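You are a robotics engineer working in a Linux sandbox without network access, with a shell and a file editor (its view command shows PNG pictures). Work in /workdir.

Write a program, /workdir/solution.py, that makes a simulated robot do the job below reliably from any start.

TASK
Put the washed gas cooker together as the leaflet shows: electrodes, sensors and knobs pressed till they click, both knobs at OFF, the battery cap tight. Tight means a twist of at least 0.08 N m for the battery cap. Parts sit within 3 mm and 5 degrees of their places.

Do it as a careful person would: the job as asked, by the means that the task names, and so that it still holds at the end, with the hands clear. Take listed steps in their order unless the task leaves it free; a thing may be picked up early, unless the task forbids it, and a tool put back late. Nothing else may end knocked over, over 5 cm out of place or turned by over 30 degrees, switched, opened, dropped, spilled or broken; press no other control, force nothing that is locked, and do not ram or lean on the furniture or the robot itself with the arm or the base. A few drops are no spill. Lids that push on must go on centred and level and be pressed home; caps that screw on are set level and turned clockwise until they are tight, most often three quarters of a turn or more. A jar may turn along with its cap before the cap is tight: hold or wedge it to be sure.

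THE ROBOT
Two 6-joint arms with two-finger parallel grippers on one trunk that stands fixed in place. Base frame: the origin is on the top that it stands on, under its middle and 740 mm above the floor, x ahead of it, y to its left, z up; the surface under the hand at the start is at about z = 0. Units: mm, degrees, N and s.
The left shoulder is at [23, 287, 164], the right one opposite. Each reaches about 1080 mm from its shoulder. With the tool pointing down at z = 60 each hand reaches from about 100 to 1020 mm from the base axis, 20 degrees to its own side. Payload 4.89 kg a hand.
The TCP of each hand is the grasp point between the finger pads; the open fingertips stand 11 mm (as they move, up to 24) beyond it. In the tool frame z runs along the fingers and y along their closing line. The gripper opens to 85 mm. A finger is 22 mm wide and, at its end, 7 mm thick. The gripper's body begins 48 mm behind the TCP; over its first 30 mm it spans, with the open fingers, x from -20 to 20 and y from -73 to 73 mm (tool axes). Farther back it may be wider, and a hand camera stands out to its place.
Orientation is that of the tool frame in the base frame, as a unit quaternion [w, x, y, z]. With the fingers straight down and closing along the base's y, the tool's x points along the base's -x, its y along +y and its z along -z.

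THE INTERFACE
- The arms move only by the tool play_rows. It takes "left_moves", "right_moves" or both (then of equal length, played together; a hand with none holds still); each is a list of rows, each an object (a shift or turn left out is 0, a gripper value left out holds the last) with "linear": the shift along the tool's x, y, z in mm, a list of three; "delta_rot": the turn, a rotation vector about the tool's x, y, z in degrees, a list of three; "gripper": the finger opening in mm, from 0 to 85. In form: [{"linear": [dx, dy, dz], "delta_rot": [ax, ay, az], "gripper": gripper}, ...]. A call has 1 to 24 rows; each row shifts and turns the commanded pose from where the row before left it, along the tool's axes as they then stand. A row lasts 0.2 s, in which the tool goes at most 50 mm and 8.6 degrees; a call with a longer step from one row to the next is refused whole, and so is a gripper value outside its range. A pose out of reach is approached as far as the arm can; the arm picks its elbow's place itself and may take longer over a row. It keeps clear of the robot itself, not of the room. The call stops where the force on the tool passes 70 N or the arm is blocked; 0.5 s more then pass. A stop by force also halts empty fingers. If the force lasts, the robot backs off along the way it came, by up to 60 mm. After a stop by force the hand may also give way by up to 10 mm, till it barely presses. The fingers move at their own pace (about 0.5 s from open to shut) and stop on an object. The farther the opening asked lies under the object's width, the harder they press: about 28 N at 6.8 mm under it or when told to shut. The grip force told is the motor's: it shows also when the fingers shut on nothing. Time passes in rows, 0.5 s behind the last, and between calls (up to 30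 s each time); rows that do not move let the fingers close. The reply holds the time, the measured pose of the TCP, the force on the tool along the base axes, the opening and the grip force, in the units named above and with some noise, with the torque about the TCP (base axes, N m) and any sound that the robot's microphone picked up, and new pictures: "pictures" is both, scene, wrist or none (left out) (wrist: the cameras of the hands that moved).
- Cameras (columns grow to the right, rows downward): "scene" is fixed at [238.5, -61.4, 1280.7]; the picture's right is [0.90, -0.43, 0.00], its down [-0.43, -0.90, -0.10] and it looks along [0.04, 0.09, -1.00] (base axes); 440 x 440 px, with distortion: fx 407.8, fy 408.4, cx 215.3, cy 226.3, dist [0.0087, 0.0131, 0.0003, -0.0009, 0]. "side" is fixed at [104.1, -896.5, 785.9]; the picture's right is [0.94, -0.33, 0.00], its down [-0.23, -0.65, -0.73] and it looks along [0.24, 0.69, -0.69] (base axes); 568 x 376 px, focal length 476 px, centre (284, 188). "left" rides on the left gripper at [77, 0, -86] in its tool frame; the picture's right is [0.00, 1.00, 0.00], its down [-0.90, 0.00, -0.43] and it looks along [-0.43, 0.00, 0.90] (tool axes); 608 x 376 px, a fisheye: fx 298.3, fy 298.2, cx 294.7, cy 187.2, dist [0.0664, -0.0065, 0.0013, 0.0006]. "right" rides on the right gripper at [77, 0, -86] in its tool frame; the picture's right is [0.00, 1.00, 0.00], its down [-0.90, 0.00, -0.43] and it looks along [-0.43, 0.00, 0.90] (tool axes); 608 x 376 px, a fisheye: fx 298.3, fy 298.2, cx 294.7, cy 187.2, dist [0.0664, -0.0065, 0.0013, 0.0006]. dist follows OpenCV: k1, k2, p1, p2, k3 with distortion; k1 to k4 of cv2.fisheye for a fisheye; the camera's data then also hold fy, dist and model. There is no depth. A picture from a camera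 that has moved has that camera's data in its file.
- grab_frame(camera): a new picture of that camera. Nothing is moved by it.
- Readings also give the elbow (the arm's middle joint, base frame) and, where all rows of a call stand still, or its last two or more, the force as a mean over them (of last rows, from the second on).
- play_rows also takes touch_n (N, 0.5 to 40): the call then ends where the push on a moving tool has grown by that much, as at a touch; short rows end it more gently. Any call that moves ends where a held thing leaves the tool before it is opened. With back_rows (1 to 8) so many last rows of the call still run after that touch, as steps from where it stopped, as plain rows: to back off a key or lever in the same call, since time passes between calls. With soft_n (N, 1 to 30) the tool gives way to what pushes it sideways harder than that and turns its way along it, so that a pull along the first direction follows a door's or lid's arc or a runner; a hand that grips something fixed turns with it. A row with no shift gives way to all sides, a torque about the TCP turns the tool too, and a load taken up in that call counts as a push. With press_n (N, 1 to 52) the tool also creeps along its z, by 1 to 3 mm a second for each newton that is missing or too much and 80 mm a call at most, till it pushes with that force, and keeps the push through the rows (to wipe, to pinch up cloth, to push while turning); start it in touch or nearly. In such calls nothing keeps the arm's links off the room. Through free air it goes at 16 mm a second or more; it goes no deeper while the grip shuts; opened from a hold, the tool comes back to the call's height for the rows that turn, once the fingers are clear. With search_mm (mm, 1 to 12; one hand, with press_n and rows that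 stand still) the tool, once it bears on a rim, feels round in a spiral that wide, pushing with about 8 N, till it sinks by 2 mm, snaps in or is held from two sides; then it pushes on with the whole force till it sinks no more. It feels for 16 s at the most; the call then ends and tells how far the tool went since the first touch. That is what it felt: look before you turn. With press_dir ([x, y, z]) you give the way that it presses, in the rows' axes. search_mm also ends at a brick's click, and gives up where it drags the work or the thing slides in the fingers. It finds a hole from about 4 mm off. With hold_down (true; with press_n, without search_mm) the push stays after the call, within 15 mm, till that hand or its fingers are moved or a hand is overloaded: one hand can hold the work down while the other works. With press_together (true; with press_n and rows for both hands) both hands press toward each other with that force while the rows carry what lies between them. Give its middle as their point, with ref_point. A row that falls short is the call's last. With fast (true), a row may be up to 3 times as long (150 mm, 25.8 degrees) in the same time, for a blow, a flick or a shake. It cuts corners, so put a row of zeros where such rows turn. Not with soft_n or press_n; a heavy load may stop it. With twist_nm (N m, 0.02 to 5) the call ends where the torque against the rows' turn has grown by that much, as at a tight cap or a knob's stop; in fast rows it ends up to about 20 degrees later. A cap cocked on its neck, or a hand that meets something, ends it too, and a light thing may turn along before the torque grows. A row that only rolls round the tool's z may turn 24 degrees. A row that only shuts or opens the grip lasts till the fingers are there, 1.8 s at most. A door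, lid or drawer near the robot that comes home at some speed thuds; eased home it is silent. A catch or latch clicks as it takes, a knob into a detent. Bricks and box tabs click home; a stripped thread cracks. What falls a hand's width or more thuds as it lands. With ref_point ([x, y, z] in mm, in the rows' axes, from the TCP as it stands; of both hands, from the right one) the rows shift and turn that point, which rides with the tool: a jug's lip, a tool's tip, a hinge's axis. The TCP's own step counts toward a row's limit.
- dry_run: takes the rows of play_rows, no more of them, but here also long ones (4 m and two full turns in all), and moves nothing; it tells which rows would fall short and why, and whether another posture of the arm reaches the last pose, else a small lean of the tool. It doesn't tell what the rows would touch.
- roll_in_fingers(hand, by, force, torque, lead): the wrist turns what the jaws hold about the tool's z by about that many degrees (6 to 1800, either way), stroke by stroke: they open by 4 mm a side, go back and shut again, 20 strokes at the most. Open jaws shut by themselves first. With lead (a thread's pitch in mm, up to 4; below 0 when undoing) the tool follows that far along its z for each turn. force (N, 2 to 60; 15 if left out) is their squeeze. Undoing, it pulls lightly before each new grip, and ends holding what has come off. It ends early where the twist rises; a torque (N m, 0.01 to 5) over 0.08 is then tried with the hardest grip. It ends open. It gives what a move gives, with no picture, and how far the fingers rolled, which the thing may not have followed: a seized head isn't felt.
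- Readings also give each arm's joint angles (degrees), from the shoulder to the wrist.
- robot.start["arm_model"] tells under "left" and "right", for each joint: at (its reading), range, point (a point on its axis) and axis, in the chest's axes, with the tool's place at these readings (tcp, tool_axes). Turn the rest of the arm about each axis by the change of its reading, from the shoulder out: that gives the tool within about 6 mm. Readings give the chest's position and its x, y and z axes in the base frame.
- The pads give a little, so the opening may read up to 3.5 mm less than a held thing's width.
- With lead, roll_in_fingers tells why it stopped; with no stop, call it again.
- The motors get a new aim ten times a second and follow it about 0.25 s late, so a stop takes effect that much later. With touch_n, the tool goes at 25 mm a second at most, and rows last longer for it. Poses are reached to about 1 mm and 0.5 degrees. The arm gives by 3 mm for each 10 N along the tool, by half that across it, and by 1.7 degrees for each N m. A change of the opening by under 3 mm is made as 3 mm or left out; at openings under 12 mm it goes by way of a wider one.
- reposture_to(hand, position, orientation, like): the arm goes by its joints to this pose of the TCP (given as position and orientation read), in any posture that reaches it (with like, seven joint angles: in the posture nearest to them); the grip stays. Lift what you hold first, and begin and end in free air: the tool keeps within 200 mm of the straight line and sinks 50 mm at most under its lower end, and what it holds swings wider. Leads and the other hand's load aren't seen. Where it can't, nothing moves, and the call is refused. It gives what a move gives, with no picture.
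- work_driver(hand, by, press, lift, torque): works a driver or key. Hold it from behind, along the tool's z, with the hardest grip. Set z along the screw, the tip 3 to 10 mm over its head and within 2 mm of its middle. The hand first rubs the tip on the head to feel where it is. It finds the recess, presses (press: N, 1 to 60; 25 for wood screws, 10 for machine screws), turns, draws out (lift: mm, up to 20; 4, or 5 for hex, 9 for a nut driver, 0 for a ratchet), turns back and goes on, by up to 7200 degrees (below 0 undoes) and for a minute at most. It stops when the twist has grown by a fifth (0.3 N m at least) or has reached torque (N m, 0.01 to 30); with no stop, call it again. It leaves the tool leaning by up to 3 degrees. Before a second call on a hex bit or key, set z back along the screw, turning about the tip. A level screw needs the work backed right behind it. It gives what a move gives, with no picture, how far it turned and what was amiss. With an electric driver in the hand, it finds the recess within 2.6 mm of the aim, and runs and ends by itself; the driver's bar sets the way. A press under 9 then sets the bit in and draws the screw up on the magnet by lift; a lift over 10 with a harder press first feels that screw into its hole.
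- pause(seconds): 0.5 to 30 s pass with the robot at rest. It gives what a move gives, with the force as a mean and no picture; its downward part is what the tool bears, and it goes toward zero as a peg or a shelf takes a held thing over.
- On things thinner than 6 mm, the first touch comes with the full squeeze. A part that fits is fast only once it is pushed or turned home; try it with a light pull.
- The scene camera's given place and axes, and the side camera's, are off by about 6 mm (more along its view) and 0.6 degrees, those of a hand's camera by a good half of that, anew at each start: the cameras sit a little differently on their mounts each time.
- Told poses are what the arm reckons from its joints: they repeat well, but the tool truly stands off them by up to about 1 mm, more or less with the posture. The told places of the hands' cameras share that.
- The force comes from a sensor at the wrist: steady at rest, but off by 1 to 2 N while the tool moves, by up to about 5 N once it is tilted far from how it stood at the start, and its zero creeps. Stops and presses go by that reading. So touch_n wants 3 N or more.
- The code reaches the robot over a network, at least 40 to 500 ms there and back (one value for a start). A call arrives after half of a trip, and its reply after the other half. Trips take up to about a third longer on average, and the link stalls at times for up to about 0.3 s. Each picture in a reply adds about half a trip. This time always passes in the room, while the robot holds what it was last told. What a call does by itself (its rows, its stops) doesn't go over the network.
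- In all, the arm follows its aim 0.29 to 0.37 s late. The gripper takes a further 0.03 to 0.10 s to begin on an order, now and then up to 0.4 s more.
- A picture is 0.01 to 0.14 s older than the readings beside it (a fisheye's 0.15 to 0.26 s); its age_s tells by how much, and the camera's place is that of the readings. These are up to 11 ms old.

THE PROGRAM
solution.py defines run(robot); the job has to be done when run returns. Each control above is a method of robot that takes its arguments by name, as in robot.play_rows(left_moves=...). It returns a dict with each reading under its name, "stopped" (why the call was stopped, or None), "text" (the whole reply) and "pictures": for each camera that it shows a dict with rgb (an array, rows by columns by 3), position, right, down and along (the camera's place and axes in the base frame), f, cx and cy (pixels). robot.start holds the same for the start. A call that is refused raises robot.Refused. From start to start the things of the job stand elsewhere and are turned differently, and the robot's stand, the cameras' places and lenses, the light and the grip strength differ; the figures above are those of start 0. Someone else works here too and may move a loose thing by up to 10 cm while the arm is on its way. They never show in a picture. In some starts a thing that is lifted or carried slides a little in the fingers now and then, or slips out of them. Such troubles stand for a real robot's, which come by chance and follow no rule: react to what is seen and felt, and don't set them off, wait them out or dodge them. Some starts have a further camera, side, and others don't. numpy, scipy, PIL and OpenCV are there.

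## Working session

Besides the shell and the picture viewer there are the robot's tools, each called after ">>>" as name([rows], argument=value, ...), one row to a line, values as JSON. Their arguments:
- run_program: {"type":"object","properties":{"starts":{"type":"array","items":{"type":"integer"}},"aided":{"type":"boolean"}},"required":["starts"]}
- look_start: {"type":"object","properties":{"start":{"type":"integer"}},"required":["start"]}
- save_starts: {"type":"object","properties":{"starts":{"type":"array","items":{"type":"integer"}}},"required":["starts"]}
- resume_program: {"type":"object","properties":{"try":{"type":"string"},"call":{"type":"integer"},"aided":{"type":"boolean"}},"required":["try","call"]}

Start 0 reads:
time_s: 0.0
left_position: [541.5, 147.4, 342.8]
left_orientation: [0.0, 0.0, 1.0, 0.0]
left_contact_force: [0.0, 0.0, 0.0]
left_moment: [0.0, 0.0, 0.0]
left_width: 85.2
left_grasp_force: 0.0
left_joint angles: [15.5, 6.1, 0.0, 84.2, 90.3, 90.0, 15.5]
left_elbow: [100.9, 401.1, 586.9]
right_position: [570.0, -295.7, 331.5]
right_orientation: [-0.001, 0.0, 1.0, 0.0]
right_contact_force: [0.0, 0.0, 0.0]
right_moment: [0.0, 0.0, 0.0]
right_width: 85.2
right_grasp_force: 0.2
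right_joint angles: [-1.1, 2.2, 0.0, 90.0, 92.1, 90.0, -1.1]
right_elbow: [76.1, -413.0, 589.0]
chest position: [0.1, -0.2, 164.1]
chest axes: [[1.0, 0.0004, 0.0], [-0.0004, 1.0, 0.0], [0.0, 0.0, 1.0]]
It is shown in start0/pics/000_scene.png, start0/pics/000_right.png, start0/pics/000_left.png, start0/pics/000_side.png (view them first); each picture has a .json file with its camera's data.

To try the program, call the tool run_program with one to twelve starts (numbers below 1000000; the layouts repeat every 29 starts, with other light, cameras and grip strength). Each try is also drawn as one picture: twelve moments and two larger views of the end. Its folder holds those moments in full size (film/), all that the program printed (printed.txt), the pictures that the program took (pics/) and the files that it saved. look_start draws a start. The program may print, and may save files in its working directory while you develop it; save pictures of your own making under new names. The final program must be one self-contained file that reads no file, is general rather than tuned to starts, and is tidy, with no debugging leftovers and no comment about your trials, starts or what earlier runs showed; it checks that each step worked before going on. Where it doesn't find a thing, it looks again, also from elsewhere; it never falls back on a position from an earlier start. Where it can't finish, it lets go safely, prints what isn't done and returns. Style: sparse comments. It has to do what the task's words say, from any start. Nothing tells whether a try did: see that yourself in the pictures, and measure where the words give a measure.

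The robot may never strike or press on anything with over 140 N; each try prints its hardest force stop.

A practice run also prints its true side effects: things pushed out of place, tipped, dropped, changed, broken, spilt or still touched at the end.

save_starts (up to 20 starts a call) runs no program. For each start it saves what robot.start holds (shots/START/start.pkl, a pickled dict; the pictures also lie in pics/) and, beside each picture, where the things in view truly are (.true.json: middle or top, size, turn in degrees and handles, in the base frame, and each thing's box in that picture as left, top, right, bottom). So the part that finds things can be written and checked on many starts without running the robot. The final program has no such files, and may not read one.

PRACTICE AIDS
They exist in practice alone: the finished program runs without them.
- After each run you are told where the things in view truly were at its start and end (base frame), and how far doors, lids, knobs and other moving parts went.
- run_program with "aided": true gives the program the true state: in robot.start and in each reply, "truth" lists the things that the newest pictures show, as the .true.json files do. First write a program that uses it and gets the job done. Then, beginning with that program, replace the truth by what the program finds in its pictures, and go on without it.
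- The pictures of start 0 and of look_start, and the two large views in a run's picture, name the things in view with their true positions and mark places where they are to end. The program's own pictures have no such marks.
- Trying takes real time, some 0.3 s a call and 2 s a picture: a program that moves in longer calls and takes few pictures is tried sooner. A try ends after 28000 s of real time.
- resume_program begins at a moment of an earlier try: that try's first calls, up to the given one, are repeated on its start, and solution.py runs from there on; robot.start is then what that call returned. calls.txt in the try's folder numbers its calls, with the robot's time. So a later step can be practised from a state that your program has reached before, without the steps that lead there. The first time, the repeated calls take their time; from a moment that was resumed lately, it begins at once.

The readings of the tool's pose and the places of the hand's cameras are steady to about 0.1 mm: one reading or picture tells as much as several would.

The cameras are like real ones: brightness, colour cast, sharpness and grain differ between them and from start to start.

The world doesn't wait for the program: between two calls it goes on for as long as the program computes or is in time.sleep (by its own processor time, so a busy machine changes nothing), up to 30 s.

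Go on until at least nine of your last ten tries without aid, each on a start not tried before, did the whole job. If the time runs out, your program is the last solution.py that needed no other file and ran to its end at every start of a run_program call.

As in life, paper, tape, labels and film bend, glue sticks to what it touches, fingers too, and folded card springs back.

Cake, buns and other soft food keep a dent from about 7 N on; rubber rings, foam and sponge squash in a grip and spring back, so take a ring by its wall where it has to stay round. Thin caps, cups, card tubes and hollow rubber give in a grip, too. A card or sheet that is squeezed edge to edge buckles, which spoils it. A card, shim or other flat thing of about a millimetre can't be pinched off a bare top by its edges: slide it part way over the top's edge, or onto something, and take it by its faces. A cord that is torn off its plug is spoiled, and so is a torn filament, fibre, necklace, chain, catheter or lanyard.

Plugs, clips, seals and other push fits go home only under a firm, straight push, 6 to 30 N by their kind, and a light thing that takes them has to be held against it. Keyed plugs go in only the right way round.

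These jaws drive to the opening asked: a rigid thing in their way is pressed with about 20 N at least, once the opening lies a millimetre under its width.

```bash
cd /workdir; ls -laR . | head -60; cat start0/pics/*.json; nproc; free -g; python3 -c "import cv2, numpy, scipy; print(cv2.__version__, numpy.__version__, scipy.__version__)"; pip list 2>/dev/null
```

```text
.:
total 16
drwxr-xr-x  4 agent agent 4096 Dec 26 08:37 .
drwxr-xr-x 22 root  root  4096 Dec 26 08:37 ..
drwxr-xr-x  2 agent agent 4096 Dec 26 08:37 pics
drwxr-xr-x  3 agent agent 4096 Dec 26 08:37 start0

./pics:
total 8
drwxr-xr-x 2 agent agent 4096 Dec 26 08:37 .
drwxr-xr-x 4 agent agent 4096 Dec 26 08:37 ..

./start0:
total 12
drwxr-xr-x 3 agent agent 4096 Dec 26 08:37 .
drwxr-xr-x 4 agent agent 4096 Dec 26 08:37 ..
drwxr-xr-x 2 agent agent 4096 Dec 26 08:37 pics

./start0/pics:
total 1408
drwxr-xr-x 2 agent agent   4096 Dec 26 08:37 .
drwxr-xr-x 3 agent agent   4096 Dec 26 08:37 ..
-rw-r--r-- 1 agent agent    268 Jan  1  1970 000_left.json
-rw-r--r-- 1 agent agent 397071 Jan  1  1970 000_left.png
-rw-r--r-- 1 agent agent    264 Jan  1  1970 000_right.json
-rw-r--r-- 1 agent agent 323979 Jan  1  1970 000_right.png
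-rw-r--r-- 1 agent agent    274 Jan  1  1970 000_scene.json
-rw-r--r-- 1 agent agent 328667 Jan  1  1970 000_scene.png
-rw-r--r-- 1 agent agent    192 Jan  1  1970 000_side.json
-rw-r--r-- 1 agent agent 357071 Jan  1  1970 000_side.png
{"position": [465.7, 147.2, 428.3], "right": [-0.0002, 1.0, -0.0005], "down": [0.902, 0.0003, 0.4317], "along": [0.4317, -0.0003, -0.902], "f": 298.3, "cx": 294.7, "cy": 187.2, "fy": 298.2, "dist": [0.0664, -0.0065, 0.0013, 0.0006], "model": "fisheye", "age_s": 0.228}{"position": [493.7, -296.1, 417.6], "right": [0.0008, 1.0, -0.0], "down": [0.9028, -0.0008, 0.43], "along": [0.43, -0.0004, -0.9028], "f": 298.3, "cx": 294.7, "cy": 187.2, "fy": 298.2, "dist": [0.0664, -0.0065, 0.0013, 0.0006], "model": "fisheye", "age_s": 0.197}{"position": [238.5, -61.4, 1280.7], "right": [0.9027, -0.4303, 0.0], "down": [-0.4283, -0.8986, -0.0956], "along": [0.0412, 0.0863, -0.9954], "f": 407.8, "cx": 215.3, "cy": 226.3, "fy": 408.4, "dist": [0.0087, 0.0131, 0.0003, -0.0009, 0], "model": "radial", "age_s": 0.033}{"position": [104.1, -896.5, 785.9], "right": [0.9443, -0.329, 0.0], "down": [-0.2265, -0.65, -0.7254], "along": [0.2386, 0.685, -0.6884], "f": 476.5, "cx": 284.0, "cy": 188.0, "age_s": 0.054}2
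               total        used        free      shared  buff/cache   available
Mem:               3           0           3           0           0           3
Swap:              0           0           0
4.12.0 2.3.5 1.16.1
```

View /workdir/start0/pics/000_scene.png

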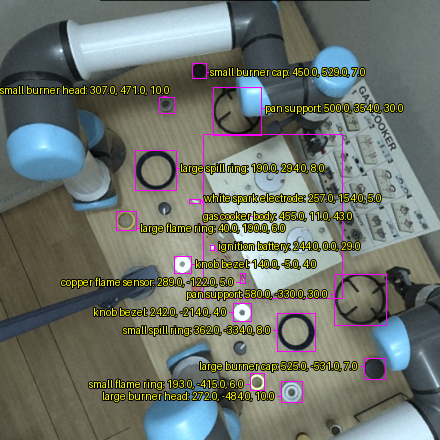

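View /workdir/start0/pics/000_right.png

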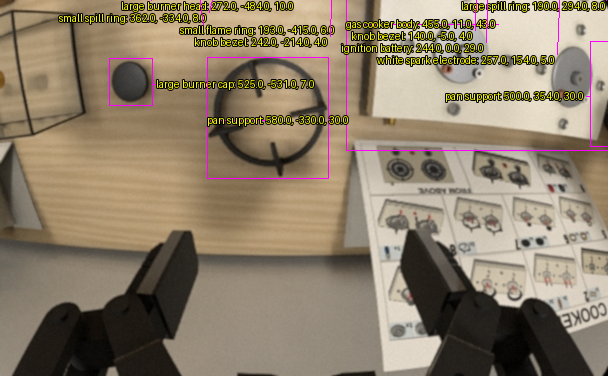

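View /workdir/start0/pics/000_left.png

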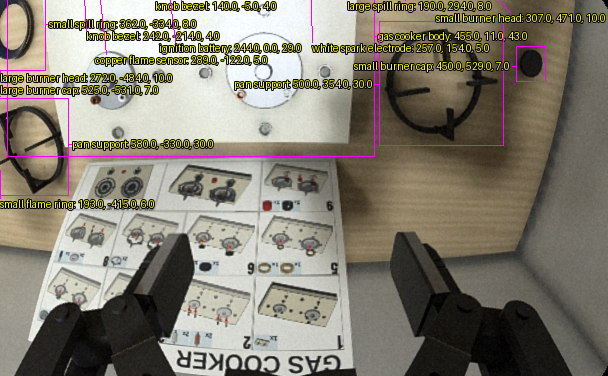

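View /workdir/start0/pics/000_side.png

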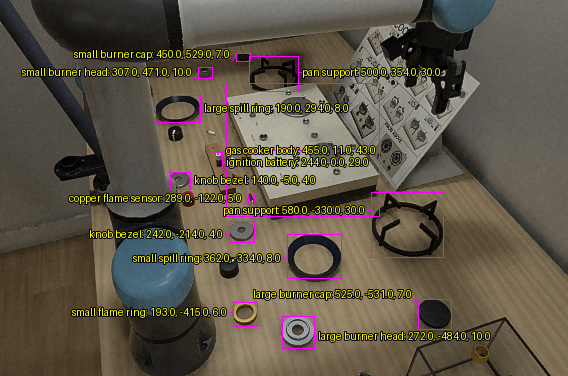

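>>> save_starts(starts=[0,1,2,3,4,5,6,7,8,9,10,11,12,13,14])

```text
shots/0: start.pkl, pics/000_scene.true.json, pics/000_right.true.json, pics/000_left.true.json, pics/000_side.true.json
shots/1: start.pkl, pics/000_scene.true.json, pics/000_right.true.json, pics/000_left.true.json, pics/000_side.true.json
shots/2: start.pkl, pics/000_scene.true.json, pics/000_right.true.json, pics/000_left.true.json, pics/000_side.true.json
shots/3: start.pkl, pics/000_scene.true.json, pics/000_right.true.json, pics/000_left.true.json, pics/000_side.true.json
shots/4: start.pkl, pics/000_scene.true.json, pics/000_right.true.json, pics/000_left.true.json, pics/000_side.true.json
shots/5: start.pkl, pics/000_scene.true.json, pics/000_right.true.json, pics/000_left.true.json, pics/000_side.true.json
shots/6: start.pkl, pics/000_scene.true.json, pics/000_right.true.json, pics/000_left.true.json, pics/000_side.true.json
shots/7: start.pkl, pics/000_scene.true.json, pics/000_right.true.json, pics/000_left.true.json, pics/000_side.true.json
shots/8: start.pkl, pics/000_scene.true.json, pics/000_right.true.json, pics/000_left.true.json, pics/000_side.true.json
shots/9: start.pkl, pics/000_scene.true.json, pics/000_right.true.json, pics/000_left.true.json, pics/000_side.true.json
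shots/10: start.pkl, pics/000_scene.true.json, pics/000_right.true.json, pics/000_left.true.json, pics/000_side.true.json
shots/11: start.pkl, pics/000_scene.true.json, pics/000_right.true.json, pics/000_left.true.json, pics/000_side.true.json
shots/12: start.pkl, pics/000_scene.true.json, pics/000_right.true.json, pics/000_left.true.json, pics/000_side.true.json
shots/13: start.pkl, pics/000_scene.true.json, pics/000_right.true.json, pics/000_left.true.json, pics/000_side.true.json
shots/14: start.pkl, pics/000_scene.true.json, pics/000_right.true.json, pics/000_left.true.json, pics/000_side.true.json
```

>>> save_starts(starts=[15,16,17,18,19,20,21,22,23,24,25,26,27,28])

```text
shots/15: start.pkl, pics/000_scene.true.json, pics/000_right.true.json, pics/000_left.true.json, pics/000_side.true.json
shots/16: start.pkl, pics/000_scene.true.json, pics/000_right.true.json, pics/000_left.true.json, pics/000_side.true.json
shots/17: start.pkl, pics/000_scene.true.json, pics/000_right.true.json, pics/000_left.true.json, pics/000_side.true.json
shots/18: start.pkl, pics/000_scene.true.json, pics/000_right.true.json, pics/000_left.true.json, pics/000_side.true.json
shots/19: start.pkl, pics/000_scene.true.json, pics/000_right.true.json, pics/000_left.true.json, pics/000_side.true.json
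shots/20: start.pkl, pics/000_scene.true.json, pics/000_right.true.json, pics/000_left.true.json, pics/000_side.true.json
shots/21: start.pkl, pics/000_scene.true.json, pics/000_right.true.json, pics/000_left.true.json, pics/000_side.true.json
shots/22: start.pkl, pics/000_scene.true.json, pics/000_right.true.json, pics/000_left.true.json, pics/000_side.true.json
shots/23: start.pkl, pics/000_scene.true.json, pics/000_right.true.json, pics/000_left.true.json, pics/000_side.true.json
shots/24: start.pkl, pics/000_scene.true.json, pics/000_right.true.json, pics/000_left.true.json, pics/000_side.true.json
shots/25: start.pkl, pics/000_scene.true.json, pics/000_right.true.json, pics/000_left.true.json, pics/000_side.true.json
shots/26: start.pkl, pics/000_scene.true.json, pics/000_right.true.json, pics/000_left.true.json, pics/000_side.true.json
shots/27: start.pkl, pics/000_scene.true.json, pics/000_right.true.json, pics/000_left.true.json, pics/000_side.true.json
shots/28: start.pkl, pics/000_scene.true.json, pics/000_right.true.json, pics/000_left.true.json, pics/000_side.true.json
```

```bash
cd /workdir; ls -R shots/0; cat shots/0/pics/000_scene.true.json; echo; python3 -c "
import pickle
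d=pickle.load(open('shots/0/start.pkl','rb'))
for k,v in d.items():
    if k=='pictures':
        for c,p in v.items(): print(c,{a:(b if a!='rgb' else b.shape) for a,b in p.items()})
    else: print(k,':',v)
"
```

```text
shots/0:
pics
start.pkl

shots/0/pics:
000_left.json
000_left.png
000_left.true.json
000_right.json
000_right.png
000_right.true.json
000_scene.json
000_scene.png
000_scene.true.json
000_side.json
000_side.png
000_side.true.json
{"time_s": 0.0, "things": [{"name": "gas cooker body", "centre": [455.0, 11.0, 43.0], "size": [420.0, 278.0, 85.0], "yaw": -91.0, "tilt": 0, "foot_top_z": [0.0, 85.0], "box": [203, 134, 342, 298]}, {"name": "large spill ring", "centre": [190.0, 294.0, 8.0], "size": [127.0, 127.0, 15.0], "yaw": 101.0, "tilt": 0, "foot_top_z": [0.0, 15.0], "box": [135, 150, 176, 190]}, {"name": "large burner head", "centre": [272.0, -484.0, 10.0], "size": [59.0, 59.0, 20.0], "yaw": 13.0, "tilt": 0, "foot_top_z": [0.0, 21.0], "box": [281, 381, 302, 402]}, {"name": "large flame ring", "centre": [40.0, 190.0, 6.0], "size": [59.0, 59.0, 12.0], "yaw": -7.0, "tilt": 0, "foot_top_z": [0.0, 12.0], "box": [116, 211, 136, 230]}, {"name": "large burner cap", "centre": [525.0, -531.0, 7.0], "size": [59.0, 59.0, 14.0], "yaw": -2.0, "tilt": 0, "foot_top_z": [0.0, 15.0], "box": [364, 358, 385, 379]}, {"name": "pan support", "centre": [500.0, 354.0, 30.0], "size": [153.0, 153.0, 59.0], "yaw": -168.0, "tilt": 0, "foot_top_z": [0.0, 59.0], "box": [213, 87, 261, 135]}, {"name": "knob bezel", "centre": [140.0, -5.0, 4.0], "size": [54.0, 52.0, 8.0], "yaw": -41.0, "tilt": 0, "foot_top_z": [0.0, 9.0], "box": [174, 256, 191, 273]}, {"name": "small spill ring", "centre": [362.0, -334.0, 8.0], "size": [112.0, 112.0, 15.0], "yaw": -120.0, "tilt": 0, "foot_top_z": [0.0, 15.0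], "box": [277, 313, 315, 351]}, {"name": "small burner head", "centre": [307.0, 471.0, 10.0], "size": [44.0, 44.0, 20.0], "yaw": 83.0, "tilt": 0, "foot_top_z": [0.0, 21.0], "box": [159, 97, 174, 113]}, {"name": "small flame ring", "centre": [193.0, -415.0, 6.0], "size": [44.0, 44.0, 12.0], "yaw": -15.0, "tilt": 0, "foot_top_z": [0.0, 12.0], "box": [250, 373, 264, 390]}, {"name": "small burner cap", "centre": [450.0, 529.0, 7.0], "size": [45.0, 45.0, 14.0], "yaw": -156.0, "tilt": 0, "foot_top_z": [0.0, 15.0], "box": [192, 63, 206, 78]}, {"name": "pan support", "centre": [580.0, -330.0, 30.0], "size": [153.0, 153.0, 59.0], "yaw": 13.0, "tilt": 0, "foot_top_z": [0.0, 59.0], "box": [334, 274, 386, 325]}, {"name": "knob bezel", "centre": [242.0, -214.0, 4.0], "size": [54.0, 52.0, 8.0], "yaw": 176.0, "tilt": 0, "foot_top_z": [0.0, 9.0], "box": [233, 303, 251, 321]}, {"name": "ignition battery", "centre": [244.0, 0.0, 29.0], "size": [14.0, 14.0, 50.0], "yaw": -90.0, "tilt": 0, "foot_top_z": [4.0, 54.0], "box": [210, 245, 214, 250]}, {"name": "white spark electrode", "centre": [257.0, 154.0, 5.0], "size": [9.0, 9.0, 33.0], "yaw": 135.0, "tilt": 90, "foot_top_z": [0.0, 9.0], "box": [189, 199, 200, 203]}, {"name": "copper flame sensor", "centre": [289.0, -122.0, 5.0], "size": [9.0, 9.0, 33.0], "yaw": -90.0, "tilt": 90, "foot_top_z": [0.0, 9.0], "box": [240, 273, 245, 283]}]}
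stopped : None
text : time_s: 0.0
left_position: [541.5, 147.4, 342.8]
left_orientation: [0.0, 0.0, 1.0, 0.0]
left_contact_force: [0.0, 0.0, 0.0]
left_moment: [0.0, 0.0, 0.0]
left_width: 85.2
left_grasp_force: 0.0
left_joint angles: [15.5, 6.1, 0.0, 84.2, 90.3, 90.0, 15.5]
left_elbow: [100.9, 401.1, 586.9]
right_position: [570.0, -295.7, 331.5]
right_orientation: [-0.001, 0.0, 1.0, 0.0]
right_contact_force: [0.0, 0.0, 0.0]
right_moment: [0.0, 0.0, 0.0]
right_width: 85.2
right_grasp_force: 0.2
right_joint angles: [-1.1, 2.2, 0.0, 90.0, 92.1, 90.0, -1.1]
right_elbow: [76.1, -413.0, 589.0]
chest position: [0.1, -0.2, 164.1]
chest axes: [[1.0, 0.0004, 0.0], [-0.0004, 1.0, 0.0], [0.0, 0.0, 1.0]]
time_s : 0.0
left_position : [541.5, 147.4, 342.8]
left_orientation : [0.0, 0.0, 1.0, 0.0]
left_contact_force : [0.0, 0.0, 0.0]
left_moment : [0.0, 0.0, 0.0]
left_width : 85.2
left_grasp_force : 0.0
left_joint angles : [15.5, 6.1, 0.0, 84.2, 90.3, 90.0, 15.5]
left_elbow : [100.9, 401.1, 586.9]
right_position : [570.0, -295.7, 331.5]
right_orientation : [-0.001, 0.0, 1.0, 0.0]
right_contact_force : [0.0, 0.0, 0.0]
right_moment : [0.0, 0.0, 0.0]
right_width : 85.2
right_grasp_force : 0.2
right_joint angles : [-1.1, 2.2, 0.0, 90.0, 92.1, 90.0, -1.1]
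right_elbow : [76.1, -413.0, 589.0]
chest position : [0.1, -0.2, 164.1]
chest axes : [[1.0, 0.0004, 0.0], [-0.0004, 1.0, 0.0], [0.0, 0.0, 1.0]]
scene {'position': array([ 238.5,  -61.4, 1280.7]), 'right': array([ 0.9027, -0.4303,  0.    ]), 'down': array([-0.4283, -0.8986, -0.0956]), 'along': array([ 0.0412,  0.0863, -0.9954]), 'f': 407.8, 'cx': 215.3, 'cy': 226.3, 'fy': 408.4, 'dist': array([ 0.0087,  0.0131,  0.0003, -0.0009,  0.    ]), 'model': 'radial', 'age_s': 0.033, 'rgb': (440, 440, 3)}
right {'position': array([ 493.7, -296.1,  417.6]), 'right': array([ 8.e-04,  1.e+00, -0.e+00]), 'down': array([ 9.028e-01, -8.000e-04,  4.300e-01]), 'along': array([ 4.300e-01, -4.000e-04, -9.028e-01]), 'f': 298.3, 'cx': 294.7, 'cy': 187.2, 'fy': 298.2, 'dist': array([ 0.0664, -0.0065,  0.0013,  0.0006]), 'model': 'fisheye', 'age_s': 0.197, 'rgb': (376, 608, 3)}
left {'position': array([465.7, 147.2, 428.3]), 'right': array([-2.e-04,  1.e+00, -5.e-04]), 'down': array([9.020e-01, 3.000e-04, 4.317e-01]), 'along': array([ 4.317e-01, -3.000e-04, -9.020e-01]), 'f': 298.3, 'cx': 294.7, 'cy': 187.2, 'fy': 298.2, 'dist': array([ 0.0664, -0.0065,  0.0013,  0.0006]), 'model': 'fisheye', 'age_s': 0.228, 'rgb': (376, 608, 3)}
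side {'position': array([ 104.1, -896.5,  785.9]), 'right': array([ 0.9443, -0.329 ,  0.    ]), 'down': array([-0.2265, -0.65  , -0.7254]), 'along': array([ 0.2386,  0.685 , -0.6884]), 'f': 476.5, 'cx': 284.0, 'cy': 188.0, 'age_s': 0.054, 'rgb': (376, 568, 3)}
arm_model : {'left': {'at': [15.51, 6.06, 0.0, 84.2, 90.28, 89.97, 15.52], 'range': [[-170.0, 170.0], [-95.0, 112.0], [0.0, 0.0], [2.0, 164.0], [-66.0, 273.0], [-170.0, 170.0], [-175.0, 175.0]], 'point': [[60.0, 420.0, 0.0], [23.1, 287.0, 0.0], [23.1, 287.0, 0.0], [101.3, 401.3, 422.7], [479.1, 296.5, 420.9], [445.1, 174.1, 420.9], [541.5, 147.3, 321.0]], 'axis': [[0.0, 0.0, -1.0], [0.2674, 0.9636, 0.0], [0.0, 0.0, 0.0], [0.2674, 0.9636, 0.0], [-0.2674, -0.9636, 0.0], [0.9636, -0.2674, 0.0005], [-0.0003, 0.0006, 1.0]], 'slides': [False, False, False, False, False, False, False], 'tcp': [541.6, 147.2, 178.9], 'tool_axes': [[-1.0, -0.0003, -0.0003], [-0.0003, 1.0, -0.0006], [0.0003, -0.0006, -1.0]]}, 'right': {'at': [-1.11, 2.18, 0.0, 90.02, 92.13, 90.01, -1.09], 'range': [[-170.0, 170.0], [-95.0, 112.0], [0.0, 0.0], [2.0, 164.0], [-66.0, 273.0], [-170.0, 170.0], [-175.0, 175.0]], 'point': [[60.0, -420.0, 0.0], [62.7, -282.0, 0.0], [62.7, -282.0, 0.0], [76.3, -413.3, 424.7], [467.9, -420.9, 409.7], [470.4, -293.9, 409.7], [570.2, -295.9, 309.6]], 'axis': [[0.0, 0.0, 1.0], [0.0194, 0.9998, 0.0], [0.0, 0.0, 0.0], [0.0194, 0.9998, 0.0], [-0.0194, -0.9998, 0.0], [-0.9998, 0.0194, 0.0012], [-0.0012, -0.0002, -1.0]], 'slides': [False, False, False, False, False, False, False], 'tcp': [570.1, -295.9, 167.5], 'tool_axes': [[-1.0, 0.0004, 0.0012], [0.0004, 1.0, -0.0002], [-0.0012, -0.0002, -1.0]]}}
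```

```bash
cd /workdir; mkdir -p v; cat > mont.py <<'E'
import sys,cv2,numpy as np
def mont(ims,cols,out,scale=1):
    ims=[cv2.resize(i,None,fx=scale,fy=scale,interpolation=cv2.INTER_CUBIC) for i in ims]
    h=max(i.shape[0] for i in ims);w=max(i.shape[1] for i in ims)
    rows=(len(ims)+cols-1)//cols
    M=np.zeros((rows*h,cols*w,3),np.uint8)
    for k,i in enumerate(ims):
        r,c=divmod(k,cols);M[r*h:r*h+i.shape[0],c*w:c*w+i.shape[1]]=i
    cv2.imwrite(out,M)
if __name__=='__main__':
    mont([cv2.imread(f) for f in sys.argv[4:]],int(sys.argv[2]),sys.argv[1],float(sys.argv[3]))
E
python3 - <<'E'
import pickle,cv2,json,glob
from mont import mont
S=[pickle.load(open(f'shots/{i}/start.pkl','rb')) for i in range(29)]
mont([s['pictures']['scene']['rgb'][...,::-1].copy() for s in S[:12]],4,'v/a.png',1)
mont([S[0]['pictures']['scene']['rgb'][...,::-1].copy()],1,'v/b.png',3)
for i,s in enumerate(S):
    T={}
    for f in glob.glob(f'shots/{i}/pics/*.true.json'):
        for t in json.load(open(f))['things']: T[(t['name'],tuple(t['centre']))]=t
    b=[t for t in T.values() if 'body' in t['name']][0]
    print(i,list(s['pictures']),s['pictures']['scene']['position'],b['centre'],b['size'],b['yaw'],len(T), s['left_position'],s['right_position'])
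names={}
for i in range(29):
    for f in glob.glob(f'shots/{i}/pics/*.true.json'):
        for t in json.load(open(f))['things']: names.setdefault(t['name'],set()).add((tuple(t['size']),t['tilt'],tuple(t['foot_top_z'])))
for n,v in names.items(): print(n,sorted(v))
E
```

```text
0 ['scene', 'right', 'left', 'side'] [ 238.5  -61.4 1280.7] [455.0, 11.0, 43.0] [420.0, 278.0, 85.0] -91.0 16 [541.5, 147.4, 342.8] [570.0, -295.7, 331.5]
1 ['scene', 'right', 'left', 'side'] [ 185.1  -56.7 1281.6] [441.0, 10.0, 43.0] [420.0, 278.0, 85.0] -86.0 16 [580.5, 196.2, 344.7] [492.7, -268.4, 317.4]
2 ['scene', 'right', 'left', 'side'] [ 111.4 -143.9 1186.2] [457.0, 194.0, 43.0] [420.0, 278.0, 85.0] -88.0 16 [426.2, 422.3, 345.7] [559.6, -36.6, 337.2]
3 ['scene', 'right', 'left', 'side'] [ 118.2  -75.9 1218.8] [440.0, 4.0, 43.0] [420.0, 278.0, 85.0] -88.0 16 [559.9, 43.3, 336.1] [468.5, -388.3, 341.3]
4 ['scene', 'right', 'left', 'side'] [  74.9  119.5 1287.3] [445.0, 8.0, 43.0] [420.0, 278.0, 85.0] -89.0 16 [585.9, 130.4, 267.4] [539.7, -375.0, 334.0]
5 ['scene', 'right', 'left', 'side'] [   5.6   -6.7 1218.4] [449.0, 53.0, 43.0] [420.0, 278.0, 85.0] -91.0 16 [569.3, 325.9, 351.6] [532.5, -176.4, 356.9]
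6 ['scene', 'right', 'left', 'side'] [ -99.1 -205.1 1547.6] [446.0, -100.0, 43.0] [420.0, 278.0, 85.0] -90.0 16 [385.3, -49.9, 293.4] [300.9, -759.8, 279.4]
7 ['scene', 'right', 'left', 'side'] [ -62.3  -85.8 1178. ] [449.0, 5.0, 43.0] [420.0, 278.0, 85.0] -90.0 16 [527.4, 191.1, 368.3] [507.6, -310.0, 335.4]
8 ['scene', 'right', 'left', 'side'] [  80.5  -54.9 1244.8] [444.0, 64.0, 43.0] [420.0, 278.0, 85.0] -89.0 16 [552.8, 264.1, 362.5] [577.4, -174.3, 324.5]
9 ['scene', 'right', 'left', 'side'] [-105.3   40.1  840.9] [446.0, 500.0, 43.0] [420.0, 278.0, 85.0] -90.0 16 [207.5, 919.3, 361.0] [382.4, 65.2, 295.9]
10 ['scene', 'right', 'left', 'side'] [ 111.5 -155.4 1216.9] [456.0, -105.0, 43.0] [420.0, 278.0, 85.0] -92.0 16 [560.6, 9.2, 312.5] [591.7, -509.2, 343.5]
11 ['scene', 'right', 'left', 'side'] [ 115.8  211.2 1245.7] [453.0, 195.0, 43.0] [420.0, 278.0, 85.0] -89.0 16 [292.0, 764.1, 269.5] [472.6, 40.6, 305.0]
12 ['scene', 'right', 'left', 'side'] [ 109.9 -287.2 1171. ] [446.0, 0.0, 43.0] [420.0, 278.0, 85.0] -90.0 16 [611.1, 65.8, 289.7] [618.1, -433.6, 291.8]
13 ['scene', 'right', 'left', 'side'] [-115.1   97.  1530.9] [456.0, 186.0, 43.0] [420.0, 278.0, 85.0] -91.0 16 [344.2, 748.4, 328.7] [388.6, 7.5, 352.2]
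14 ['scene', 'right', 'left', 'side'] [  32.8  -90.1 1220.4] [462.0, 11.0, 43.0] [420.0, 278.0, 85.0] -91.0 16 [535.6, 271.9, 298.2] [561.4, -198.5, 283.1]
15 ['scene', 'right', 'left', 'side'] [ 544.6 -292.9 1182.8] [446.0, -100.0, 43.0] [420.0, 278.0, 85.0] -90.0 16 [387.9, -25.0, 361.3] [511.1, -557.6, 357.2]
16 ['scene', 'right', 'left', 'side'] [  84.6   48.5 1231.6] [460.0, 1.0, 43.0] [420.0, 278.0, 85.0] -89.0 16 [534.9, 169.0, 312.2] [574.4, -359.3, 329.1]
17 ['scene', 'right', 'left', 'side'] [  83.4  161.1 1257.7] [446.0, 200.0, 43.0] [420.0, 278.0, 85.0] -90.0 16 [309.8, 771.1, 337.7] [387.2, 30.8, 341.9]
18 ['scene', 'right', 'left', 'side'] [  24.1  196.3 1239.7] [461.0, 219.0, 43.0] [420.0, 278.0, 85.0] -89.0 16 [341.6, 761.8, 334.3] [473.8, 29.0, 280.7]
19 ['scene', 'right', 'left', 'side'] [ -38.3  -28.3 1195.1] [444.0, -3.0, 43.0] [420.0, 278.0, 85.0] -89.0 16 [509.6, 234.7, 375.2] [536.7, -164.2, 297.3]
20 ['scene', 'right', 'left', 'side'] [ 441.8  263.6 1220.7] [455.0, 204.0, 43.0] [420.0, 278.0, 85.0] -90.0 16 [264.0, 654.8, 291.6] [474.5, 12.2, 283.6]
21 ['scene', 'right', 'left', 'side'] [  30.8  -35.6 1206.9] [446.0, 100.0, 43.0] [420.0, 278.0, 85.0] -90.0 16 [425.1, 536.2, 338.4] [474.9, -13.4, 283.0]
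22 ['scene', 'right', 'left', 'side'] [   9.5   -8.  1284.4] [460.0, -117.0, 43.0] [420.0, 278.0, 85.0] -90.0 16 [560.5, 17.7, 352.3] [523.0, -481.8, 339.0]
23 ['scene', 'right', 'left', 'side'] [  49.4  240.1 1198.8] [453.0, 14.0, 43.0] [420.0, 278.0, 85.0] -92.0 16 [516.5, 219.1, 374.8] [654.7, -278.5, 297.5]
24 ['scene', 'right', 'left', 'side'] [  66.3 -165.5 1211.5] [455.0, 24.0, 43.0] [420.0, 278.0, 85.0] -93.0 16 [621.0, 162.0, 283.6] [506.9, -401.4, 340.7]
25 ['scene', 'right', 'left', 'side'] [ 254.1 -184.  1272.9] [449.0, -45.0, 43.0] [420.0, 278.0, 85.0] -89.0 16 [561.1, -10.3, 308.6] [553.2, -536.6, 284.0]
26 ['scene', 'right', 'left', 'side'] [  17.9 -161.2 1164.7] [448.0, 124.0, 43.0] [420.0, 278.0, 85.0] -90.0 16 [544.5, 284.9, 284.1] [520.5, -209.1, 345.1]
27 ['scene', 'right', 'left', 'side'] [-94.9  20.3 841.2] [449.0, 213.0, 43.0] [420.0, 278.0, 85.0] -91.0 16 [191.7, 768.8, 362.7] [388.3, 12.9, 337.1]
28 ['scene', 'right', 'left', 'side'] [  53.5 -292.5 1223.3] [448.0, -81.0, 43.0] [420.0, 278.0, 85.0] -92.0 16 [385.4, -48.3, 355.4] [434.7, -476.2, 267.8]
gas cooker body [((420.0, 278.0, 85.0), 0, (0.0, 85.0))]
large spill ring [((127.0, 127.0, 15.0), 0, (0.0, 15.0))]
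large burner head [((59.0, 59.0, 20.0), 0, (0.0, 21.0))]
large flame ring [((59.0, 59.0, 12.0), 0, (0.0, 12.0))]
large burner cap [((59.0, 59.0, 14.0), 0, (0.0, 15.0))]
pan support [((153.0, 153.0, 59.0), 0, (0.0, 59.0))]
knob bezel [((54.0, 52.0, 8.0), 0, (0.0, 9.0))]
small spill ring [((112.0, 112.0, 15.0), 0, (0.0, 15.0))]
small burner head [((44.0, 44.0, 20.0), 0, (0.0, 21.0))]
small flame ring [((44.0, 44.0, 12.0), 0, (0.0, 12.0))]
small burner cap [((45.0, 45.0, 14.0), 0, (0.0, 15.0))]
ignition battery [((14.0, 14.0, 50.0), 0, (0.0, 50.0)), ((14.0, 14.0, 50.0), 0, (4.0, 54.0))]
white spark electrode [((9.0, 9.0, 33.0), 83, (6.0, 19.0)), ((9.0, 9.0, 33.0), 90, (-2.0, 11.0)), ((9.0, 9.0, 33.0), 90, (-1.0, 10.0)), ((9.0, 9.0, 33.0), 90, (0.0, 9.0)), ((9.0, 9.0, 33.0), 90, (8.0, 18.0))]
copper flame sensor [((9.0, 9.0, 33.0), 0, (9.0, 42.0)), ((9.0, 9.0, 33.0), 90, (-1.0, 10.0)), ((9.0, 9.0, 33.0), 90, (0.0, 9.0))]
```

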